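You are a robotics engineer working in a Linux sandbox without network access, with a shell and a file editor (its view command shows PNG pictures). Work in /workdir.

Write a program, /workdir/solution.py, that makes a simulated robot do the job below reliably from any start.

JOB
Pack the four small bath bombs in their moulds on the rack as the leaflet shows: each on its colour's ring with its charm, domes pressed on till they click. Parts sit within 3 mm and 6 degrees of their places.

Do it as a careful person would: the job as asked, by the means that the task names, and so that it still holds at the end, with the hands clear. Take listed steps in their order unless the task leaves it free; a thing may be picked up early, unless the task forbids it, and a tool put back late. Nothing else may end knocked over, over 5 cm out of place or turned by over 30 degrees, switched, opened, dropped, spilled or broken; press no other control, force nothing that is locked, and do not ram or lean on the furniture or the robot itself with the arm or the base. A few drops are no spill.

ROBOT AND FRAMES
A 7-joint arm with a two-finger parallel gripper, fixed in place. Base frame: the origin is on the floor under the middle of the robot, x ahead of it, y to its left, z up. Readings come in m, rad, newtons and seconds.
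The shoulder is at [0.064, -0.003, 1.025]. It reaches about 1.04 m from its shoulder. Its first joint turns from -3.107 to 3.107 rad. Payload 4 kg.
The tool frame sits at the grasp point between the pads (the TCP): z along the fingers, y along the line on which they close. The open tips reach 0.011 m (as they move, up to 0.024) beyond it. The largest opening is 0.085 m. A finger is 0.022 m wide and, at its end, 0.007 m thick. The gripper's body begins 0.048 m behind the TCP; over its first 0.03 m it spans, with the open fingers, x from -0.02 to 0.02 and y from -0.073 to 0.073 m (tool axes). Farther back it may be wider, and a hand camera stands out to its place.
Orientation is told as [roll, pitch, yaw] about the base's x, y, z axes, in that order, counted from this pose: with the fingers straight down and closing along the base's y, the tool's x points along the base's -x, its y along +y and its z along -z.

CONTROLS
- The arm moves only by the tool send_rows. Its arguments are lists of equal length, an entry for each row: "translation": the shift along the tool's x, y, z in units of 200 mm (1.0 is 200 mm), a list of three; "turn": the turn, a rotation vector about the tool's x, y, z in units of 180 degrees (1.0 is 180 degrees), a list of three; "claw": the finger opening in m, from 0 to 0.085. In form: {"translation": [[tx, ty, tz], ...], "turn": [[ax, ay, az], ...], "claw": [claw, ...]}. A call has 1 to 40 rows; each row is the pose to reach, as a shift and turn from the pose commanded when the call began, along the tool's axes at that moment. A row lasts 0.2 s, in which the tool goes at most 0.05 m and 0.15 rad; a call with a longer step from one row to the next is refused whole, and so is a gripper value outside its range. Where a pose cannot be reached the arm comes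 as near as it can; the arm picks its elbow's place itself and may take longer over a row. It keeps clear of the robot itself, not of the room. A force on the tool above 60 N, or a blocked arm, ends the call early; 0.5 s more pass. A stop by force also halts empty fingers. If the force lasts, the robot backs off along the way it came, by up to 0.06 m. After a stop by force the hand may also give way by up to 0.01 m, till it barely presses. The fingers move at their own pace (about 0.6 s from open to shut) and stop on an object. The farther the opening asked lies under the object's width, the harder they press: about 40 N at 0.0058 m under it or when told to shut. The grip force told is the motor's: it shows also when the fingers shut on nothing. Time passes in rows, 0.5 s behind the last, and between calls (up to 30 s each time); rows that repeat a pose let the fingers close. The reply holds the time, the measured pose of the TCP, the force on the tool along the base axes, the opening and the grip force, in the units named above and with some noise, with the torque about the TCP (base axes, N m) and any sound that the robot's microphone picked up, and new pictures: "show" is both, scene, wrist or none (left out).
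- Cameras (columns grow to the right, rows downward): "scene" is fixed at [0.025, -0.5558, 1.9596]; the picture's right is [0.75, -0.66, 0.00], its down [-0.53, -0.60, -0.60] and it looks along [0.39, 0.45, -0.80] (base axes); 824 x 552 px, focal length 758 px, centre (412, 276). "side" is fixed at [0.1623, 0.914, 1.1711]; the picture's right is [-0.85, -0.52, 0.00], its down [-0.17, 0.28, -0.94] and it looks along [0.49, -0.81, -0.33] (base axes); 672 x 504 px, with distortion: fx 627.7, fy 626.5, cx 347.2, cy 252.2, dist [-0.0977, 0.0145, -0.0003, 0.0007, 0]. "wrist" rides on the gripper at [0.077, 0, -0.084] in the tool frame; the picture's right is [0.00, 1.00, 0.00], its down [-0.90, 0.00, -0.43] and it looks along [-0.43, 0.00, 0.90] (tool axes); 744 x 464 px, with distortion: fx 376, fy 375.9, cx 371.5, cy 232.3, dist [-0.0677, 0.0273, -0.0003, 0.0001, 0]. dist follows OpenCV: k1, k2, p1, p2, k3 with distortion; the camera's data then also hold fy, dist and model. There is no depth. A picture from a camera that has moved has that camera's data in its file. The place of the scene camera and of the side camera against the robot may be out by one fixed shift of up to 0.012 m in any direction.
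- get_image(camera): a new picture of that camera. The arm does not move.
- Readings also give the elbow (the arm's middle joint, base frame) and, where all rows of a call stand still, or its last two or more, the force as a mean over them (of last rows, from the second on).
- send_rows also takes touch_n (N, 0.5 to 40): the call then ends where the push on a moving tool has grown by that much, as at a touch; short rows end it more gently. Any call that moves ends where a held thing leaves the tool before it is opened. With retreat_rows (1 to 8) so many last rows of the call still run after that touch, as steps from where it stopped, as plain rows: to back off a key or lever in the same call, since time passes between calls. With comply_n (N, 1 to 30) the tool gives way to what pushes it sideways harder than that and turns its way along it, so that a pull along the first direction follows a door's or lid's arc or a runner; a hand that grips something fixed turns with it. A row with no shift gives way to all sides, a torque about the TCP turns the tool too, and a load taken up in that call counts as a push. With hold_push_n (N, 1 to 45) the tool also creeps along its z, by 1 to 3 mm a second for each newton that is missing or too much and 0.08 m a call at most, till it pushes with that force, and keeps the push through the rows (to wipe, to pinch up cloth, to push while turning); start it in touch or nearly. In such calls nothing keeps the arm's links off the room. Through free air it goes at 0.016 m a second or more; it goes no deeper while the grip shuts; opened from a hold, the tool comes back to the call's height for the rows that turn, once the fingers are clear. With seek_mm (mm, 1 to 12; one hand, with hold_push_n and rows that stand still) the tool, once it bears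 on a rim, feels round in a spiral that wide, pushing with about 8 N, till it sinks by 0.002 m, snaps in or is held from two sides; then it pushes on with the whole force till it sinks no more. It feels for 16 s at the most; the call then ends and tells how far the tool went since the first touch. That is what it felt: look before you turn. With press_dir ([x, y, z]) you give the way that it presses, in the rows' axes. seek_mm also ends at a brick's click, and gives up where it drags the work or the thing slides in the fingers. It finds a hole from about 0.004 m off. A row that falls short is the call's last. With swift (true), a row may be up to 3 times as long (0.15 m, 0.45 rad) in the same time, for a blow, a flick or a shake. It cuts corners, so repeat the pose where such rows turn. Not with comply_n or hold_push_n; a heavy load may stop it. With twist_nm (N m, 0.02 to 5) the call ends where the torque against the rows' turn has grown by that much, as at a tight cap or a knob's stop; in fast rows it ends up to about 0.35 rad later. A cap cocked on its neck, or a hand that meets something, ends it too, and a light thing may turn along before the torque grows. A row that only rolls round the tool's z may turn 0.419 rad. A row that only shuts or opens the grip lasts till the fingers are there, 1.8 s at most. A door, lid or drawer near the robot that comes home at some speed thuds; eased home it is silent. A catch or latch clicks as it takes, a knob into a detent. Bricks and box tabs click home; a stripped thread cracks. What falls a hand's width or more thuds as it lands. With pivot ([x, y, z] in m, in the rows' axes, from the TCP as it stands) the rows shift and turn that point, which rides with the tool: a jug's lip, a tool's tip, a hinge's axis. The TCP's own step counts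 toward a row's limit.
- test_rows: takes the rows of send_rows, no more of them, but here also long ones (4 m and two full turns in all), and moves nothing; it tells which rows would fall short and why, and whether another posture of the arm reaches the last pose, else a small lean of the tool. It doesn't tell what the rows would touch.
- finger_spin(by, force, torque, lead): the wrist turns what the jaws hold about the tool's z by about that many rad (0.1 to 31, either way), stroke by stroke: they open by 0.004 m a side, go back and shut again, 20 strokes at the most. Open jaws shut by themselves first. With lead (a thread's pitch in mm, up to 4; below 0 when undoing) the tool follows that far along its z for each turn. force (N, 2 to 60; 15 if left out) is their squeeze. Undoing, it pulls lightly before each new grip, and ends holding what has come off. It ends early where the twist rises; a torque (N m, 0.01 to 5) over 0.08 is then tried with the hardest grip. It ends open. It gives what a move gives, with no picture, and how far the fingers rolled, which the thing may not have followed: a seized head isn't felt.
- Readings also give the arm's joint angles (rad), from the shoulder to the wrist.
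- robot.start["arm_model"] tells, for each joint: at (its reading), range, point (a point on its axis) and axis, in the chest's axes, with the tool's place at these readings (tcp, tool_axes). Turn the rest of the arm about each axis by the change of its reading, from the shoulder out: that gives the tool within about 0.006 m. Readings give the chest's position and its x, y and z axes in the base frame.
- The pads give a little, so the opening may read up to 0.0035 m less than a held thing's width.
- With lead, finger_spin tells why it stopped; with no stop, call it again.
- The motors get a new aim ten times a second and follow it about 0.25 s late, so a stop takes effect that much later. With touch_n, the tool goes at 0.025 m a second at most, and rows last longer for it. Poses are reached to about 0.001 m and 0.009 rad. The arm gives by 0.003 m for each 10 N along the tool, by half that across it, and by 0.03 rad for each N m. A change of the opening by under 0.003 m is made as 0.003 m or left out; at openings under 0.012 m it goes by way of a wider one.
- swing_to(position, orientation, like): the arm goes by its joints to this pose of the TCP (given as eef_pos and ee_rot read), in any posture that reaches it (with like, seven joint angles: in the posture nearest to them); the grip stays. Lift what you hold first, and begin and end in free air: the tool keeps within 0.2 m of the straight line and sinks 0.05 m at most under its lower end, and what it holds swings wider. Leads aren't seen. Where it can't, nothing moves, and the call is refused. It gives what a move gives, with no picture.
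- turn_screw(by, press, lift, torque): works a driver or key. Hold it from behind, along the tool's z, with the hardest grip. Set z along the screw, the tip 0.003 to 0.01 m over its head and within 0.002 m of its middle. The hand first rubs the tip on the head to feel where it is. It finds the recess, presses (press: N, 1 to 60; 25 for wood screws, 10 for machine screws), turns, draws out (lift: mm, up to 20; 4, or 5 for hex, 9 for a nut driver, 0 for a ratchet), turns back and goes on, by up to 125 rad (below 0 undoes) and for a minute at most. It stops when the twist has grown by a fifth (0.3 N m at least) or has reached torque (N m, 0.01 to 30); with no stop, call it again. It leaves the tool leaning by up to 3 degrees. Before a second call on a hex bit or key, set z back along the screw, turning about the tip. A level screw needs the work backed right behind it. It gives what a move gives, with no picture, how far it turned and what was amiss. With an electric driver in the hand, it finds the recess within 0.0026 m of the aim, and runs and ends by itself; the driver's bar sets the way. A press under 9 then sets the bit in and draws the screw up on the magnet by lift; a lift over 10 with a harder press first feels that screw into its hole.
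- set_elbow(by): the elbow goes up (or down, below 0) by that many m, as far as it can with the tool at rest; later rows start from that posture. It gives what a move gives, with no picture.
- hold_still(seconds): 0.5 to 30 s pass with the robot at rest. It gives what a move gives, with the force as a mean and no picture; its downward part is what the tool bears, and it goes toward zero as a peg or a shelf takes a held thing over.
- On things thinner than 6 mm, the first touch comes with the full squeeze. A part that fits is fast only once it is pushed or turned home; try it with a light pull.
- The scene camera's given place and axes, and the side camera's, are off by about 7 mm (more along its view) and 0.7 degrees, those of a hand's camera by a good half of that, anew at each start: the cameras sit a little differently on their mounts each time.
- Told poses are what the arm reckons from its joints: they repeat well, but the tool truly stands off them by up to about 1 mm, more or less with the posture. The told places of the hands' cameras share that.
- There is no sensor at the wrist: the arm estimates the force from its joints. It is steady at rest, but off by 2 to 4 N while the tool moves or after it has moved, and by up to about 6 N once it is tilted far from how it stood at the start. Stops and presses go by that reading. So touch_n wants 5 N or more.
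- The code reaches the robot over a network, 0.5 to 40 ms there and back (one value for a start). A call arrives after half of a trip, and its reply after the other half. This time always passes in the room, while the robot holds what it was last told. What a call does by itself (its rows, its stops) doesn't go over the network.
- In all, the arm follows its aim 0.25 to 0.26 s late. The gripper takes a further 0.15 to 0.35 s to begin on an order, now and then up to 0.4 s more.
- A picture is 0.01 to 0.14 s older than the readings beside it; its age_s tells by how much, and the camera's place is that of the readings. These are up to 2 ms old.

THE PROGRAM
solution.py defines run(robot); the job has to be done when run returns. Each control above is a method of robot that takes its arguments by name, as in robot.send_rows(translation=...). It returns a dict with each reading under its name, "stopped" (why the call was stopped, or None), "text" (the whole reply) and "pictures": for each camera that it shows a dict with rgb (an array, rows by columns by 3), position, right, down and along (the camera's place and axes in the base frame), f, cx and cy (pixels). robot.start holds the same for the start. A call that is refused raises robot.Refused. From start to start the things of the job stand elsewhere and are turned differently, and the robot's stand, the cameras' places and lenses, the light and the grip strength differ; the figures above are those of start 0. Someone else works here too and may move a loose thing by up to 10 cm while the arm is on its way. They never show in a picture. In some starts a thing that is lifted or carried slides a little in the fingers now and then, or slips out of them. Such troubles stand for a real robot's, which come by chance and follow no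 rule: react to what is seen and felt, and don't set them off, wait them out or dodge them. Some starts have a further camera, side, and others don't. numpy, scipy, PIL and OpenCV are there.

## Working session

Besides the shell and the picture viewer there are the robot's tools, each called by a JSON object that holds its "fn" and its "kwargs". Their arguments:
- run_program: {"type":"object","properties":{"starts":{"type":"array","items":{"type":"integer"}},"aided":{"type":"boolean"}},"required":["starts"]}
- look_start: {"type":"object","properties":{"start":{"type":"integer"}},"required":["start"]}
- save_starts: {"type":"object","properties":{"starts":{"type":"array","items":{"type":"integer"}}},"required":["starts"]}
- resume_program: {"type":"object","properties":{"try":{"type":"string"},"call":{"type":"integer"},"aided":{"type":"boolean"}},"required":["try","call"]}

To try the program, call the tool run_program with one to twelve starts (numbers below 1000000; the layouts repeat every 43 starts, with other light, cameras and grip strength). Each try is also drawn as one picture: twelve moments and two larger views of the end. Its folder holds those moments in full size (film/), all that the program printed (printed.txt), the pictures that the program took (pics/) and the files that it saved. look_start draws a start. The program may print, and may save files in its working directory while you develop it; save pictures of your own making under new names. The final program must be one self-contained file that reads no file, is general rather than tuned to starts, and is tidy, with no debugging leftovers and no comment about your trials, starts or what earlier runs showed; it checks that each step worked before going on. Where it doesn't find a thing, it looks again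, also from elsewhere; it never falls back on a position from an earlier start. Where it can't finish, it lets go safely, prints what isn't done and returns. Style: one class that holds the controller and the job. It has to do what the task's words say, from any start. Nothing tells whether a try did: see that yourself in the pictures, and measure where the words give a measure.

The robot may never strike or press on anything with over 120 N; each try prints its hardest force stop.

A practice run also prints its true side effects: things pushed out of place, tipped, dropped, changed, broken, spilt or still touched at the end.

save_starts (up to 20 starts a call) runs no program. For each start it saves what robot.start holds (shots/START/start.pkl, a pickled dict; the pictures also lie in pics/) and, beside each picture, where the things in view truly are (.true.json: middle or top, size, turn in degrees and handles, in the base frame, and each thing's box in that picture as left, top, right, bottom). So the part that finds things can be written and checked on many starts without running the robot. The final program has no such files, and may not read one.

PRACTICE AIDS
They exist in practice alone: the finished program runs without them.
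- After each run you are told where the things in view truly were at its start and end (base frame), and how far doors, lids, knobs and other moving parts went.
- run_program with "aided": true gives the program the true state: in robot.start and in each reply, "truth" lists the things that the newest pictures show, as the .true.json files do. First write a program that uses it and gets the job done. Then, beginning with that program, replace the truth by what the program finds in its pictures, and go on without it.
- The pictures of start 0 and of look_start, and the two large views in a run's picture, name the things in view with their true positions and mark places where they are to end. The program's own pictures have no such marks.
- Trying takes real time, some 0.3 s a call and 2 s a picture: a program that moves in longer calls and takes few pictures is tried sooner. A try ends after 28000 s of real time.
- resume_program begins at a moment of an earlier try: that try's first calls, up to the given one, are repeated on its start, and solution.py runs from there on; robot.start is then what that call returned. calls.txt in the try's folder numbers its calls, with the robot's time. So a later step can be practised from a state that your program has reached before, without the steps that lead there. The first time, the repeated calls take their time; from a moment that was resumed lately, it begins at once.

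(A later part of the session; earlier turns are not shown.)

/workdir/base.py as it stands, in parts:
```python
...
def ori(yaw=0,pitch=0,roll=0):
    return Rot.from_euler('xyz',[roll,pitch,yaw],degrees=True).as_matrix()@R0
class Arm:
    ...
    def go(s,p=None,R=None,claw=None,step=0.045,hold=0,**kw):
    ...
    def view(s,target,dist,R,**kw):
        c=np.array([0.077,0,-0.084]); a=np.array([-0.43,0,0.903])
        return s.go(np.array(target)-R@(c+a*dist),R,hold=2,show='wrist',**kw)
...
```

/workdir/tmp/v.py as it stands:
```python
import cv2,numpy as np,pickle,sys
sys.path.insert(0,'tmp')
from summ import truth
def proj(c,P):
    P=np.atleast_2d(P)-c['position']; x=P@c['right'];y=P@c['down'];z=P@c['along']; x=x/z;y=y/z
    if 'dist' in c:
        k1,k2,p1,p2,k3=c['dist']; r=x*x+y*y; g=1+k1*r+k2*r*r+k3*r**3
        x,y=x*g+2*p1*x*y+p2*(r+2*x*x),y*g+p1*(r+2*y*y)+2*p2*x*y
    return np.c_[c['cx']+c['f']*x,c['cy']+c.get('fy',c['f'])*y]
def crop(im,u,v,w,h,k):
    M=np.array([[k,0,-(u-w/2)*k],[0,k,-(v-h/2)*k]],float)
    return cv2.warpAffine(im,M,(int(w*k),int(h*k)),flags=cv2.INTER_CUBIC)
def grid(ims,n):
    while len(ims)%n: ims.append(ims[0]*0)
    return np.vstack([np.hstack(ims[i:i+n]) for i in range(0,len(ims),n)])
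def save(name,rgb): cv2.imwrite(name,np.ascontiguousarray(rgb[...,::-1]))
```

View /workdir/tmp/a.png

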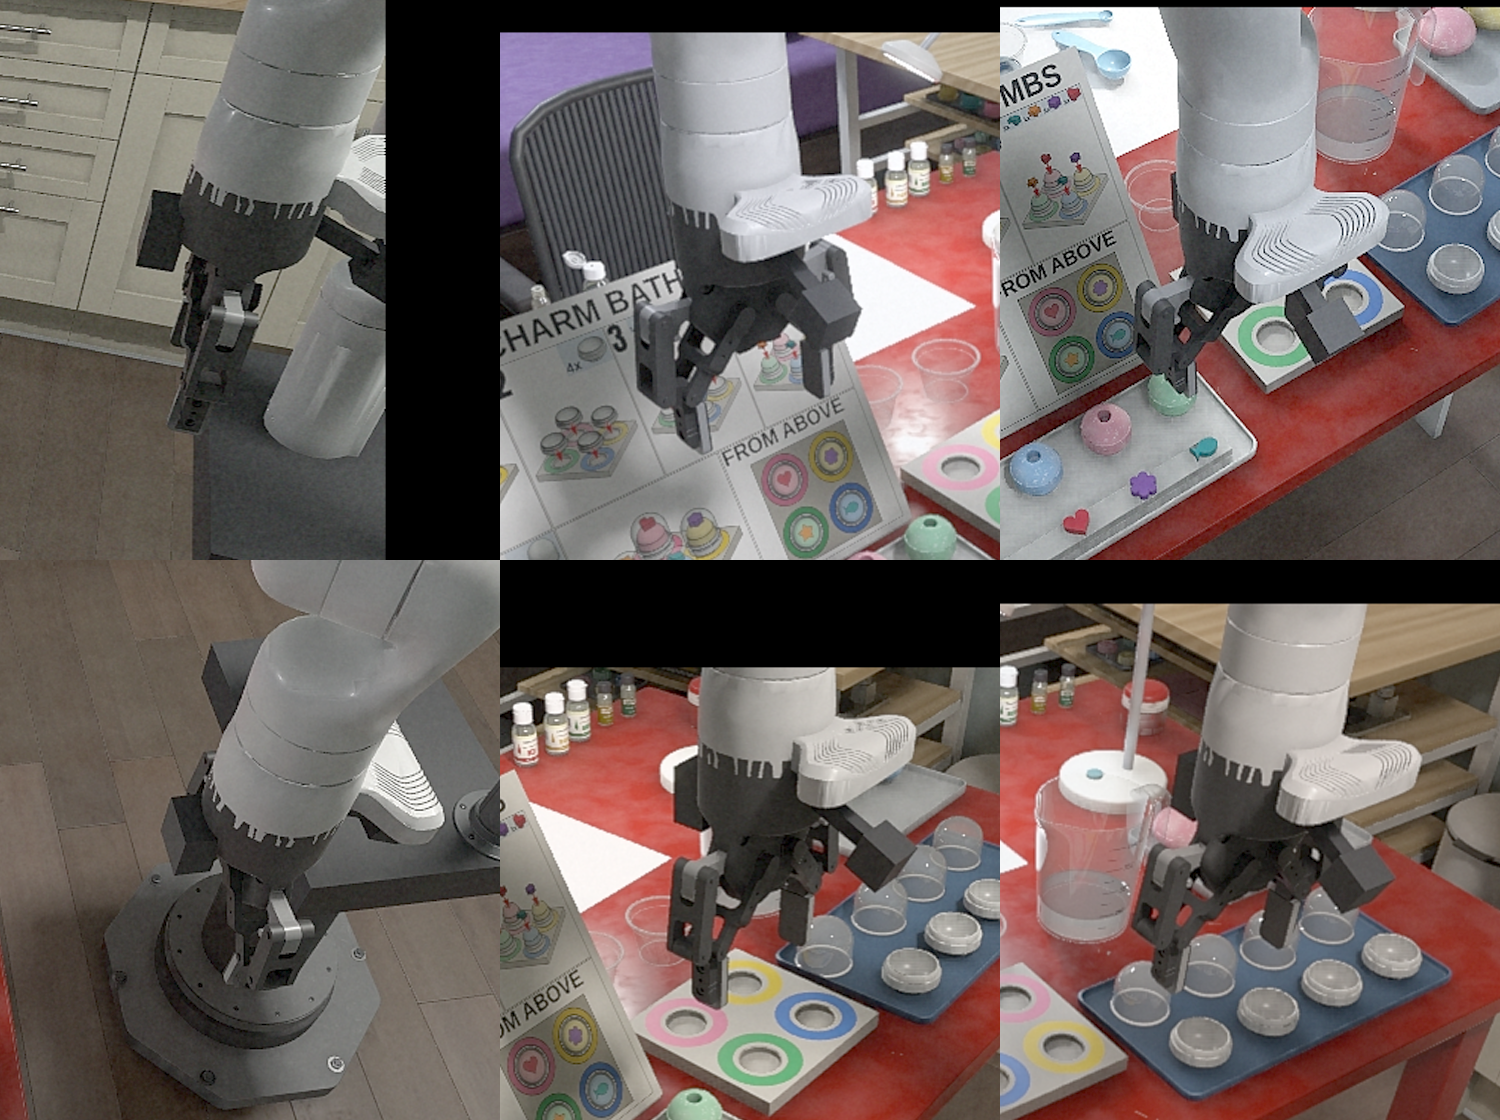

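```bash
cd /workdir; cat >> tmp/v.py <<'E'
def ortho(c,o,ax,ay,half,res):
    n=int(2*half[0]/res); m=int(2*half[1]/res)
    a,b=np.meshgrid((np.arange(n)-n/2+.5)*res,(np.arange(m)-m/2+.5)*res)
    P=np.array(o)+a[...,None]*np.array(ax)+b[...,None]*np.array(ay)
    uv=proj(c,P.reshape(-1,3)).reshape(m,n,2).astype('float32')
    return cv2.remap(c['rgb'],uv[...,0]-.5,uv[...,1]-.5,cv2.INTER_CUBIC)
def ticks(im,res,step=0.005):
    im=im.copy(); h,w=im.shape[:2]
    for k in range(-60,61):
        d=k*step/res
        for j in range(-60,61):
            e=j*step/res
            cv2.circle(im,(int(round(w/2+d)),int(round(h/2+e))),2 if (k%2==0 and j%2==0) else 1,(255,255,0) if (k and j) else (0,255,255),-1)
    return im
E
cat base.py > solution.py; cat >> solution.py <<'E'
def run(robot):
    a=Arm(robot)
    a.go([0.42,-0.1,1.0],ori(),hold=1)
    # low views
    a.go([0.42,-0.06,0.92],ori(0,-45),hold=1)
    a.view([0.529,-0.06,0.76],0.16,ori(0,-50))
    a.go([0.50,-0.06,0.87],ori(0,-50),hold=1)
    a.go([0.50,0.06,0.87],ori(0,-50),hold=1)
    a.view([0.55,0.06,0.76],0.17,ori(0,-40))
    a.go([0.45,0.06,0.87],ori(0,-50),hold=1)
    a.go([0.40,0.35,0.87],ori(0,-50),hold=1)
    a.view([0.477,0.351,0.76],0.15,ori(0,-50))
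    a.go([0.45,0.35,0.87],ori(0,0),hold=1)
    for x,y in [(0.475,0.283),(0.477,0.351),(0.479,0.419),(0.482,0.487)]:
        a.view([x,y,0.764],0.135,ori(0,20))
    a.view([0.545,0.42,0.79],0.15,ori(0,10))
    a.go([0.45,0.35,0.95],ori(0,0),hold=1)
    a.view([0.591,0.102,0.758],0.25,ori(0,25))
    a.view([0.529,-0.06,0.772],0.16,ori(0,25))
    a.view([0.615,-0.06,0.772],0.19,ori(0,25))
    a.save()
E
```

```text
(no output)
```

{"fn": "run_program", "kwargs": {"starts": [3], "aided": true}}

```text
start 3: the program ran to its end; ended at 33 s after 19 calls; force stops 0; side effects: none; picture: runs/006_start3/film.png
truly, at the start (base frame, m): mould rack middle [0.591, 0.102, 0.749], turned -90.0 degrees; mould cup middle [0.529, -0.06, 0.758], turned -90.0 degrees; small pink bath ball middle [0.543, 0.346, 0.767], turned -91.0 degrees; red heart charm middle [0.479, 0.419, 0.756], turned -91.0 degrees; mould cup middle [0.529, -0.147, 0.758], turned -90.0 degrees; small yellow bath ball middle [0.547, 0.494, 0.767], turned -91.0 degrees; purple flower charm middle [0.477, 0.351, 0.756], turned -91.0 degrees; mould cup middle [0.53, -0.234, 0.758], turned -90.0 degrees; small green bath ball middle [0.541, 0.272, 0.767], turned -91.0 degrees; orange star charm middle [0.482, 0.487, 0.756], turned -91.0 degrees; mould cup middle [0.513, -0.318, 0.758], turned -23.0 degrees; small blue bath ball middle [0.545, 0.42, 0.767], turned -91.0 degrees; teal fish charm middle [0.475, 0.283, 0.756], turned -91.0 degrees; mould dome middle [0.615, -0.059, 0.769], turned -90.0 degrees; mould dome middle [0.615, -0.146, 0.769], turned -90.0 degrees; mould dome middle [0.616, -0.233, 0.769], turned -90.0 degrees
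truly, at the end (base frame, m): mould rack middle [0.591, 0.102, 0.749], turned -90.0 degrees; mould cup middle [0.529, -0.06, 0.758], turned -90.0 degrees; small pink bath ball middle [0.543, 0.346, 0.767], turned -91.0 degrees; red heart charm middle [0.479, 0.419, 0.756], turned -91.0 degrees; mould cup middle [0.529, -0.147, 0.758], turned -90.0 degrees; small yellow bath ball middle [0.547, 0.494, 0.767], turned -91.0 degrees; purple flower charm middle [0.477, 0.351, 0.756], turned -91.0 degrees; mould cup middle [0.53, -0.234, 0.758], turned -90.0 degrees; small green bath ball middle [0.541, 0.272, 0.767], turned -91.0 degrees; orange star charm middle [0.482, 0.487, 0.756], turned -91.0 degrees; mould cup middle [0.513, -0.318, 0.758], turned -23.0 degrees; small blue bath ball middle [0.545, 0.42, 0.767], turned -91.0 degrees; teal fish charm middle [0.475, 0.283, 0.756], turned -91.0 degrees; mould dome middle [0.615, -0.059, 0.769], turned -90.0 degrees; mould dome middle [0.615, -0.146, 0.769], turned -90.0 degrees; mould dome middle [0.616, -0.233, 0.769], turned -90.0 degrees
go [ 0.42 -0.1   1.  ] err [ 0.  -0.2 -1. ] [ 0.06 -0.11  0.11] None [-2.5, -0.4, -1.7] 0.0852 0.1 t 2.0
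go [ 0.42 -0.06  0.92] err [-0.5 -6.  12.4] [-0.14  7.13  0.12] None [-1.4, -3.0, -2.8] 0.0852 0.0 t 4.3
go [ 0.4879 -0.06    0.8052] err [-61.6  -6.8 118.5] [ 0.12 11.73  0.12] None [-2.5, -0.7, -1.0] 0.0852 0.1 t 6.9
go [ 0.5  -0.06  0.87] err [-49.   -6.9 114.4] [ 0.31 12.07  0.11] None [-2.6, -2.1, -2.3] 0.0852 0.1 t 8.4
go [0.5  0.06 0.87] err [-48.6  -7.5 114.7] [ 0.31 12.07  0.11] None [-1.0, -3.6, 1.4] 0.0852 0.1 t 9.9
go [0.5083 0.06   0.8158] err [-60.5  -7.3 114.1] [ 0.25 11.92  0.05] None [-2.8, -1.1, -1.3] 0.0852 0.1 t 12.2
go [0.45 0.06 0.87] err [-48.   -7.2 125.3] [ 0.23 12.07  0.41] None [-1.2, -2.8, -1.9] 0.0852 0.1 t 14.1
go [0.4  0.35 0.87] err [-47.4  -7.  136. ] [ 0.17 12.07  0.16] None [-2.4, -3.6, -1.6] 0.0852 0.2 t 16.4
go [0.4456 0.351  0.8026] err [-62.9  -7.4 128.6] [ 0.17 12.07  0.16] None [-1.5, -0.7, -0.4] 0.0852 0.1 t 17.7
go [0.45 0.35 0.87] err [-47.9  -6.9 125.7] [ 0.26 11.92  0.26] None [1.2, -0.1, -0.9] 0.0852 0.1 t 20.0
go [0.5058 0.283  0.7931] err [-65.7  -7.1 116.1] [ 0.21 12.2  -0.1 ] None [-0.7, -1.3, 0.1] 0.0852 0.0 t 21.6
go [0.5078 0.351  0.7931] err [-65.8  -6.8 115.3] [ 0.16 11.97  0.3 ] None [-0.2, 2.2, -0.3] 0.0852 0.1 t 22.9
go [0.5098 0.419  0.7931] err [-66.3  -7.1 115.4] [ 0.16 11.97  0.3 ] None [0.6, -0.6, 0.2] 0.0852 0.0 t 24.3
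go [0.5128 0.487  0.7931] err [-67.9 -27.4 114.5] [ 0.16 11.97  0.3 ] None [-0.1, 1.4, 0.9] 0.0852 0.0 t 25.8
go [0.5662 0.42   0.8385] err [-59.6 -27.5 102.9] [ 0.37 11.77  0.06] None [-0.2, 0.6, -0.3] 0.0852 0.1 t 27.3
go [0.45 0.35 0.95] err [-34.3 -28.8 123.3] [ 0.24 11.8  -0.14] None [-0.8, 0.5, -1.8] 0.0852 0.0 t 28.9
go [0.6233 0.102  0.8994] err [-89.5  34.1 107.2] [0.54 5.2  0.22] None [-0.9, 0.4, 1.1] 0.0852 0.0 t 31.3
go [ 0.562  -0.06    0.8233] err [-48.5 148.5 162.4] [ 0.18  5.02 -0.77] None [-1.0, -1.5, 0.9] 0.0852 0.0 t 32.2
go [ 0.6477 -0.06    0.8534] err [-96.7 148.6 141.1] [ 0.13  5.02 -0.68] None [1.0, 0.7, 0.7] 0.0852 0.1 t 33.2
```

```bash
cd /workdir; cat > base.py <<'E'
import numpy as np, cv2, pickle
from scipy.spatial.transform import Rotation as Rot
R0=np.diag([-1.,1,-1])
def ori(yaw=0,pitch=0,roll=0):
    return Rot.from_euler('xyz',[roll,pitch,yaw],degrees=True).as_matrix()@R0
def rot(w): return cv2.Rodrigues(np.asarray(w,float))[0]
def rvec(R): return Rot.from_matrix(R).as_rotvec()
def tip(w): return 0.011+np.sqrt(0.0575**2-(w/2-0.0055)**2)-0.044
class Arm:
    def __init__(s,robot):
        s.robot=robot; s.r=robot.start; s.sync(); s.claw=min(0.085,s.r['width']); s.log=[]
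    def meas(s): return np.array(s.r['eef_pos']),Rot.from_euler('xyz',s.r['ee_rot']).as_matrix()@R0
    def sync(s): s.p,s.R=s.meas()
    def go(s,p=None,R=None,claw=None,step=0.045,hold=0,tag='',**kw):
        p=s.p if p is None else np.array(p,float); R=s.R if R is None else R
        if claw is not None: s.claw=claw
        d=s.R.T@(p-s.p); w=Rot.from_matrix(s.R.T@R).as_rotvec()
        n=max(1,int(np.ceil(max(np.linalg.norm(d)/step,np.linalg.norm(w)/0.14))))
        f=[(i+1)/n for i in range(n)]+[1]*hold
        s.r=s.robot.send_rows(translation=[(d*a/0.2).tolist() for a in f],turn=[(w*a/np.pi).tolist() for a in f],claw=[s.claw]*len(f),**kw)
        s.p,s.R=p,R
        pm,Rm=s.meas()
        e=np.linalg.norm(pm-p)
        extra=[l for l in s.r['text'].split('\n') if l.split(':')[0] not in ['time','eef_pos','ee_rot','ft_force','mean force','moment','width','grasp_force','joint angles','elbow',"joints allow a turn about the tool's z of",'chest position','chest axes']]
        print(tag,np.round(p,4),'err',np.round((pm-p)*1000,1),np.round(np.degrees(rvec(Rm@R.T)),1),s.r['ft_force'],s.r['width'],s.r['grasp_force'],'t',s.r['time'],extra or '')
        if s.r['stopped'] or (e>0.004 and not kw.get('nosync')): s.sync()
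        if s.r.get('pictures'): s.log.append(s.r)
        return s.r
    def view(s,target,dist,R,**kw):
        c=np.array([0.077,0,-0.084]); a=np.array([-0.43,0,0.903])
        return s.go(np.array(target)-R@(c+a*dist),R,hold=2,show='wrist',**kw)
    def save(s): pickle.dump(s.log,open('log.pkl','wb'))
E
cat > tmp/kin.py <<'E'
import sys; sys.path.insert(0,'.')
from base import *
class Kin:
    def __init__(s,st):
        m=st['arm_model']; s.at=np.array(m['at']); s.lim=np.array(m['range']); s.pt=np.array(m['point'])+st['chest position']; s.ax=np.array(m['axis']); s.ax/=np.linalg.norm(s.ax,axis=1)[:,None]
        s.tcp=np.array(m['tcp'])+st['chest position']; s.R=np.array(m['tool_axes']).T
    def fk(s,q):
        R=np.eye(3); t=np.zeros(3); P=[];A=[]
        for i in range(7):
            P.append(R@s.pt[i]+t); A.append(R@s.ax[i])
            Q=rot(s.ax[i]*(q[i]-s.at[i])); t=t+R@(s.pt[i]-Q@s.pt[i]); R=R@Q
        return R@s.tcp+t,R@s.R,np.array(P),np.array(A)
if __name__=='__main__':
    st=pickle.load(open('shots/3/start.pkl','rb')); k=Kin(st)
    for r in pickle.load(open('runs/006_start3/log.pkl','rb')):
        p,R,P,A=k.fk(r['joint angles']); print(r['joint angles'],np.round((p-r['eef_pos'])*1000,1),np.round(P[3]-r['elbow'],3),np.round(np.linalg.norm(P[5]-P[1]),3))
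    print(np.round(k.fk(np.zeros(7))[2],4),np.round(k.fk(np.zeros(7))[3],3),k.fk(np.zeros(7))[:2])
E
python3 tmp/kin.py
```

```text
[-1.22, 0.188, -0.941, 2.536, 0.384, -0.154, 3.081] [-0.2  0.1 -0.1] [-0.  0.  0.] 0.238
[-2.676, -0.119, -2.752, 2.327, -0.031, 0.215, 3.081] [ 0.2 -0.1 -0.1] [-0.  0.  0.] 0.306
[-1.613, -0.436, -2.618, 2.023, 0.771, 0.529, 1.424] [ 0.3 -0.3  0.1] [ 0.  0. -0.] 0.398
[-2.545, -0.894, -2.765, 1.1, -0.443, 1.747, 2.916] [ 0.4 -0.1 -0.1] [ 0.001  0.    -0.001] 0.628
[-2.489, -0.979, -2.803, 0.904, -0.494, 1.819, 2.772] [-0.1  0.4  0.6] [-0.  0. -0.] 0.662
[-2.436, -1.11, -2.772, 0.616, -0.606, 1.943, 2.618] [-0.3  0.2 -0.2] [0.    0.001 0.   ] 0.701
[-2.471, -1.271, -3.068, 0.234, -0.447, 2.068, 2.386] [-0.6  0.7 -0.5] [-0.  0. -0.] 0.73
[-2.487, -1.084, -2.745, 0.483, -0.538, 1.939, 2.63] [ 0.4 -0.  -0.1] [ 0.  0. -0.] 0.714
[-2.946, -0.899, -3.065, 0.712, -0.15, 2.053, 2.981] [-0.1  0.1  0. ] [-0.  0.  0.] 0.69
[-3.005, -0.812, -3.056, 0.951, -0.106, 1.901, 3.061] [0.1 0.6 0.3] [0.001 0.001 0.   ] 0.655
[-3.018, -0.93, -3.046, 0.684, -0.12, 2.053, 3.056] [-0.2 -0.2  0.4] [-0. -0. -0.] 0.694
[[ 6.0000e-02  1.0000e-04  8.9650e-01]
 [ 6.0000e-02 -5.3000e-03  1.0249e+00]
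 [ 6.0000e-02 -1.1700e-02  1.2353e+00]
 [ 6.0000e-02 -5.3000e-03  1.4456e+00]
 [ 6.0000e-02  1.1000e-03  1.6541e+00]
 [ 6.0000e-02  1.3000e-03  1.7600e+00]
 [ 6.0000e-02  1.5000e-03  1.9275e+00]] [[ 0.  0.  1.]
 [-0.  1.  0.]
 [-0. -0. -1.]
 [ 0.  1. -0.]
 [-0. -0. -1.]
 [ 0.  1. -0.]
 [-0. -0. -1.]] (array([6.00328196e-02, 1.46434764e-03, 2.06952931e+00]), array([[-1.00000073e+00, -1.36506261e-04,  1.09988525e-04],
       [ 1.36936800e-04, -1.00000067e+00,  9.69591344e-05],
       [ 1.09375282e-04,  9.62741733e-05,  1.00000041e+00]]))
```

```bash
cd /workdir
cat > base.py <<'E'
import numpy as np, cv2, pickle
from scipy.spatial.transform import Rotation as Rot
R0=np.diag([-1.,1,-1]); UP=np.array([0,0,1.])
def ori(yaw=0,lean=0):
    "lean>0: fingers point away from the camera side"
    return Rot.from_euler('xyz',[0,-lean,yaw],degrees=True).as_matrix()@R0
def rot(w): return cv2.Rodrigues(np.asarray(w,float))[0]
def rvec(R): return Rot.from_matrix(R).as_rotvec()
def tip(w): return 0.011+np.sqrt(0.0575**2-(w/2-0.0055)**2)-0.044
def wrap(a): return (a+np.pi)%(2*np.pi)-np.pi
SH=np.array([0.06,0,1.025]); L1,L2,L3=0.4207,0.3144,0.3095
def posture(p,R):
    w=p-L3*R[...,2]-SH; d=np.linalg.norm(w,axis=-1); r=np.hypot(w[...,0],w[...,1])
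    q1=np.arctan2(w[...,1],w[...,0])
    q4=np.arccos(np.clip((d*d-L1*L1-L2*L2)/(2*L1*L2),-1,1))
    q2=np.arctan2(r,w[...,2])-np.arctan2(L2*np.sin(q4),L1+L2*np.cos(q4))
    F=Rot.from_euler('ZY',np.stack([q1,q2+q4],-1)).as_matrix()
    M=np.swapaxes(F,-1,-2)@R@np.diag([-1.,-1,1])
    q6=np.arccos(np.clip(M[...,2,2],-1,1)); q5=-np.arctan2(M[...,1,2],M[...,0,2]); q7=-np.arctan2(M[...,2,1],-M[...,2,0])
    return np.stack([q1,q2,0*q1,q4,q5,q6,q7],-1),d
def split(R):
    z=-R[:,2]; ax=np.cross(UP,z); s=np.linalg.norm(ax); lean=ax/max(s,1e-9)*np.arctan2(s,z[2])
    Y=rot(lean).T@R@R0
    return lean,np.arctan2(Y[1,0],Y[0,0])
KEYS=['time','eef_pos','ee_rot','ft_force','mean force','moment','width','grasp_force','joint angles','elbow',"joints allow a turn about the tool's z of",'chest position','chest axes']
class Arm:
    def __init__(s,robot):
        s.robot=robot; s.take(robot.start); s.claw=min(0.085,s.r['width']); s.log=[]
    def take(s,r):
        s.r=r; s.p=np.array(r['eef_pos']); s.R=Rot.from_euler('xyz',r['ee_rot']).as_matrix()@R0; s.q=np.array(r['joint angles'])
    def go(s,p=None,R=None,claw=None,step=0.04,hold=0,tag='',**kw):
        p=s.p if p is None else np.array(p,float); R=s.R if R is None else R
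        if claw is not None: s.claw=claw
        l0,y0=split(s.R); l1,y1=split(R); q,d=posture(p,R); qs,_=posture(s.p,s.R)
        q7=s.q[6]+wrap(qs[6]-s.q[6])
        dy=wrap(y1-y0)
        if abs(dy)>0.1 or np.linalg.norm(p-s.p)>0.08:
            want=q[6]-q7+q[0]-qs[0]; dy=want+wrap(dy-want)
        n=max(1,int(np.ceil(max(np.linalg.norm(p-s.p)/step,(abs(dy)+np.linalg.norm(l1-l0))/0.14))))
        f=[(i+1)/n for i in range(n)]+[1]*hold
        W=[(s.p+(p-s.p)*a,rot(l0+(l1-l0)*a)@rot(UP*(y0+dy*a))@R0) for a in f]
        while W:
            part,W=W[:40],W[40:]
            s.take(s.robot.send_rows(translation=[(s.R.T@(a-s.p)/0.2).tolist() for a,b in part],turn=[(rvec(s.R.T@b)/np.pi).tolist() for a,b in part],claw=[s.claw]*len(part),**({} if W else kw)))
        s.say(tag,p,R,q)
        if s.r.get('pictures'): s.log.append(s.r)
        return s.r
    def say(s,tag,p,R,q=None):
        extra=[l for l in s.r['text'].split('\n') if l.split(':')[0] not in KEYS]
        print(tag,np.round(p,4),'err',np.round((s.p-p)*1000,1),np.round(np.degrees(np.linalg.norm(rvec(s.R@R.T))),1),s.r['ft_force'],s.r['width'],s.r['grasp_force'],'t',s.r['time'],'dq',np.round(np.abs(s.q-q).max(),1) if q is not None else '',extra or '')
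    def reset(s,p,R):
        q,d=posture(np.array(p),R)
        s.take(s.robot.swing_to(position=list(p),orientation=Rot.from_matrix(R@R0).as_euler('xyz').tolist(),like=q.tolist())); s.say('swing',np.array(p),R,q)
    def view(s,target,dist,R,**kw):
        c=np.array([0.077,0,-0.084]); a=np.array([-0.43,0,0.903])
        return s.go(np.array(target)-R@(c+a*dist),R,hold=1,show='wrist',**kw)
    def save(s): pickle.dump(s.log,open('log.pkl','wb'))
E
python3 -c "
from base import *
for i in [0,9]:
    s=pickle.load(open(f'shots/{i}/start.pkl','rb')); print(s['joint angles'],np.round(posture(np.array(s['eef_pos']),R0)[0],3))
import sys; sys.path.insert(0,'tmp')
from kin import Kin
k=Kin(s); p=np.array([.6,.2,.8]); R=ori(-100,30); q,d=posture(p,R); print(q,d); print(k.fk(q)[0],np.round(k.fk(q)[1]-R,2))
"
cat base.py > solution.py; cat >> solution.py <<'E'
def run(robot):
    a=Arm(robot)
    a.reset([0.55,0.05,1.0],ori(-45))
    rk=[0.704,-0.051,0.758]
    for y,l,d in [(-30,0,.25),(-100,-10,.22),(-180,-20,.27),(-270,0,.24),(-330,20,.22),(-330,-15,.2)]:
        a.view(rk,d,ori(y,l),tag='rack')
    a.go([0.55,-0.1,0.95],ori(-50))
    c=[t['centre'] for t in robot.start['truth'] if t['name']=='mould cup'][0]
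    print(c)
    a.view([c[0],c[1],.772],0.16,ori(-40,-20),tag='cup')
    a.view([c[0],c[1],.765],0.16,ori(-40,10),tag='cup')
    a.view([c[0],c[1],.765],0.165,ori(-40,40),tag='cup')
    a.go(a.p+[0,0,.05])
    a.view([c[0]+.086,c[1],.77],0.2,ori(-40,35),tag='dome')
    a.go([0.55,0.0,0.92],ori(-20,0))
    a.go([0.52,0.25,0.88],ori(-20,0))
    for t in robot.start['truth']:
        if 'charm' in t['name']:
            x,y,z=t['centre']
            a.view([x,y,0.764],0.14,ori(0,-10),tag=t['name'])
            a.view([x,y,0.764],0.145,ori(-70,0),tag=t['name'])
    for i in range(4):
        a.go(a.p*0+[.55,.25,.85],ori(0),hold=1,tag='settle')
    a.save()
E
```

```text
[0.925, 0.271, -0.03, 1.463, 0.009, 1.408, 2.185] [ 0.95   0.27   0.     1.464 -0.     1.407  2.192]
[0.817, 0.267, -0.021, 1.531, 0.003, 1.342, 2.304] [ 0.837  0.268  0.     1.529 -0.     1.345  2.305]
[0.5561905  1.14048092 0.         0.8652167  0.3823147  1.50852178
 0.74324588] 0.668865443667747
[0.59936686 0.20105276 0.79953851] [[ 0.  0.  0.]
 [-0.  0. -0.]
 [-0.  0.  0.]]
```

{"fn": "run_program", "kwargs": {"starts": [38], "aided": true}}

```text
start 38: the program ran to its end; ended at 79 s after 27 calls; force stops 0; side effects: none; picture: runs/007_start38/film.png
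truly, at the start (base frame, m): mould rack middle [0.705, -0.051, 0.749], turned -91.0 degrees; mould cup middle [0.619, -0.21, 0.758], turned -90.0 degrees; small pink bath ball middle [0.645, 0.196, 0.767], turned -89.0 degrees; red heart charm middle [0.578, 0.266, 0.756], turned -89.0 degrees; mould cup middle [0.619, -0.297, 0.758], turned -90.0 degrees; small yellow bath ball middle [0.643, 0.344, 0.767], turned -89.0 degrees; purple flower charm middle [0.579, 0.198, 0.756], turned -89.0 degrees; mould cup middle [0.619, -0.384, 0.758], turned -90.0 degrees; small green bath ball middle [0.647, 0.122, 0.767], turned -89.0 degrees; orange star charm middle [0.578, 0.334, 0.756], turned -89.0 degrees; mould cup middle [0.619, -0.471, 0.758], turned -90.0 degrees; small blue bath ball middle [0.644, 0.27, 0.767], turned -89.0 degrees; teal fish charm middle [0.58, 0.129, 0.756], turned -89.0 degrees; mould dome middle [0.705, -0.21, 0.769], turned -90.0 degrees; mould dome middle [0.705, -0.297, 0.769], turned -90.0 degrees; mould dome middle [0.705, -0.384, 0.769], turned -90.0 degrees
truly, at the end (base frame, m): mould rack middle [0.705, -0.051, 0.749], turned -91.0 degrees; mould cup middle [0.619, -0.21, 0.758], turned -90.0 degrees; small pink bath ball middle [0.645, 0.196, 0.767], turned -89.0 degrees; red heart charm middle [0.578, 0.266, 0.756], turned -89.0 degrees; mould cup middle [0.619, -0.297, 0.758], turned -90.0 degrees; small yellow bath ball middle [0.643, 0.344, 0.767], turned -89.0 degrees; purple flower charm middle [0.579, 0.198, 0.756], turned -89.0 degrees; mould cup middle [0.619, -0.384, 0.758], turned -90.0 degrees; small green bath ball middle [0.647, 0.122, 0.767], turned -89.0 degrees; orange star charm middle [0.578, 0.334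, 0.756], turned -89.0 degrees; mould cup middle [0.619, -0.471, 0.758], turned -90.0 degrees; small blue bath ball middle [0.644, 0.27, 0.767], turned -89.0 degrees; teal fish charm middle [0.58, 0.129, 0.756], turned -89.0 degrees; mould dome middle [0.705, -0.21, 0.769], turned -90.0 degrees; mould dome middle [0.705, -0.297, 0.769], turned -90.0 degrees; mould dome middle [0.705, -0.384, 0.769], turned -90.0 degrees
53 0.0 t 15.8 dq 0.1 
rack [ 0.7036 -0.0535  0.874 ] err [-0.7  0.5  0.3] 0.4 [-0.1, -0.8, 2.3] 0.0853 0.0 t 18.6 dq 0.1 
rack [ 0.6861 -0.051   0.9215] err [ 0.3 -0.6  0.8] 0.3 [1.4, 0.3, 1.9] 0.0853 0.0 t 21.9 dq 0.5 
rack [ 0.704  -0.0772  0.8907] err [-0.4  0.3 -0.3] 0.2 [3.6, -0.9, -0.6] 0.0853 0.1 t 25.5 dq 0.9 
rack [ 0.6557 -0.0789  0.8597] err [ 1.  -0.  -0.3] 0.3 [0.7, 1.4, 2.2] 0.0853 0.0 t 28.4 dq 0.9 
rack [ 0.7181 -0.0428  0.8536] err [-1.6  0.2 -0. ] 0.5 [-0.5, 0.0, 1.6] 0.0853 0.1 t 31.0 dq 1.2 
 [ 0.55 -0.1   0.95] err [ 1.3 -0.7  1.3] 0.4 [2.6, 1.1, 0.9] 0.0853 0.1 t 39.1 dq 0.4 
[0.619, -0.21, 0.758]
cup [ 0.6407 -0.2282  0.826 ] err [ 0.3  0.4 -0.6] 0.3 [0.2, 0.7, 2.6] 0.0853 0.0 t 41.4 dq 0.3 
cup [ 0.6171 -0.2084  0.826 ] err [0.3 0.  0.3] 0.4 [1.7, 1.9, 0.0] 0.0853 0.0 t 43.6 dq 0.3 
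cup [ 0.5905 -0.1861  0.8187] err [-0.5  0.4  0. ] 0.4 [1.1, 0.4, 2.5] 0.0853 0.1 t 45.4 dq 2.3 
 [ 0.59   -0.1857  0.8687] err [ 0.2 -0.5  0.1] 0.1 [2.5, 1.3, 1.6] 0.0853 0.0 t 46.3 dq 2.0 
dome [ 0.6569 -0.1696  0.844 ] err [ 0.2  0.3 -0.5] 0.2 [1.2, 1.4, 1.9] 0.0853 0.0 t 47.5 dq 1.3 
 [0.55 0.   0.92] err [ 0.  -0.7  0.9] 0.3 [0.2, -0.3, 1.9] 0.0853 0.2 t 49.6 dq 0.2 
 [0.52 0.25 0.88] err [ 0.9 -0.3  0.9] 0.2 [1.9, 0.3, -0.4] 0.0853 0.1 t 52.3 dq 0.2 
red heart charm [0.6019 0.266  0.8029] err [-0.7  0.7 -0.6] 0.2 [1.8, -0.5, 1.8] 0.0853 0.0 t 54.6 dq 0.1 
red heart charm [0.583  0.2522 0.8109] err [ 0.6 -0.1 -0. ] 0.3 [1.6, -0.5, 2.2] 0.0853 0.1 t 57.3 dq 0.4 
purple flower charm [0.6029 0.198  0.8029] err [-0.5  0.2  0. ] 0.2 [0.8, 0.5, 0.2] 0.0853 0.0 t 60.1 dq 0.0 
purple flower charm [0.584  0.1842 0.8109] err [-0.2 -0.  -0.7] 0.4 [2.0, 1.2, 0.9] 0.0853 0.0 t 62.8 dq 0.4 
orange star charm [0.6019 0.334  0.8029] err [-0.6 -0.4 -0.1] 0.1 [1.8, 0.0, 1.7] 0.0853 0.1 t 65.6 dq 0.1 
orange star charm [0.583  0.3202 0.8109] err [0.6 0.7 0.1] 0.3 [2.0, -0.6, 1.6] 0.0853 0.0 t 68.3 dq 0.4 
teal fish charm [0.6039 0.129  0.8029] err [-0.1 -0.2 -1. ] 0.2 [1.0, 1.3, 1.3] 0.0853 0.0 t 71.1 dq 0.0 
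teal fish charm [0.585  0.1152 0.8109] err [0.1 0.2 0.8] 0.3 [1.0, 1.9, 1.2] 0.0853 0.1 t 73.9 dq 0.3 
settle [0.55 0.25 0.85] err [-0.6 -0.2 -0.2] 0.3 [2.3, 0.0, 0.0] 0.0853 0.1 t 76.4 dq 0.0 
settle [0.55 0.25 0.85] err [-0.7 -0.2 -0.1] 0.3 [2.3, 0.0, -0.1] 0.0853 0.0 t 77.4 dq 0.0 
settle [0.55 0.25 0.85] err [ 0.7  0.  -0.3] 0.5 [0.1, 0.2, 1.2] 0.0853 0.1 t 78.3 dq 0.0 
settle [0.55 0.25 0.85] err [0.1 0.5 0.3] 0.3 [-0.4, -0.2, 1.8] 0.0853 0.1 t 79.2 dq 0.0
```

```bash
cd /workdir; python3 -c "
import sys; sys.path.insert(0,'tmp')
from v import *
L=pickle.load(open('runs/007_start38/log.pkl','rb')); C=[r['pictures']['wrist'] for r in L]
print(len(C))
ims=[crop(c['rgb'],372,232,240,240,2) for c in C[6:10]]+[crop(c['rgb'],372,232,120,120,4) for c in C[10:18]]
save('tmp/a.png',grid(ims,4))
save('tmp/b.png',grid([c['rgb'] for c in C[:6]],2))
"
```

```text
18
```

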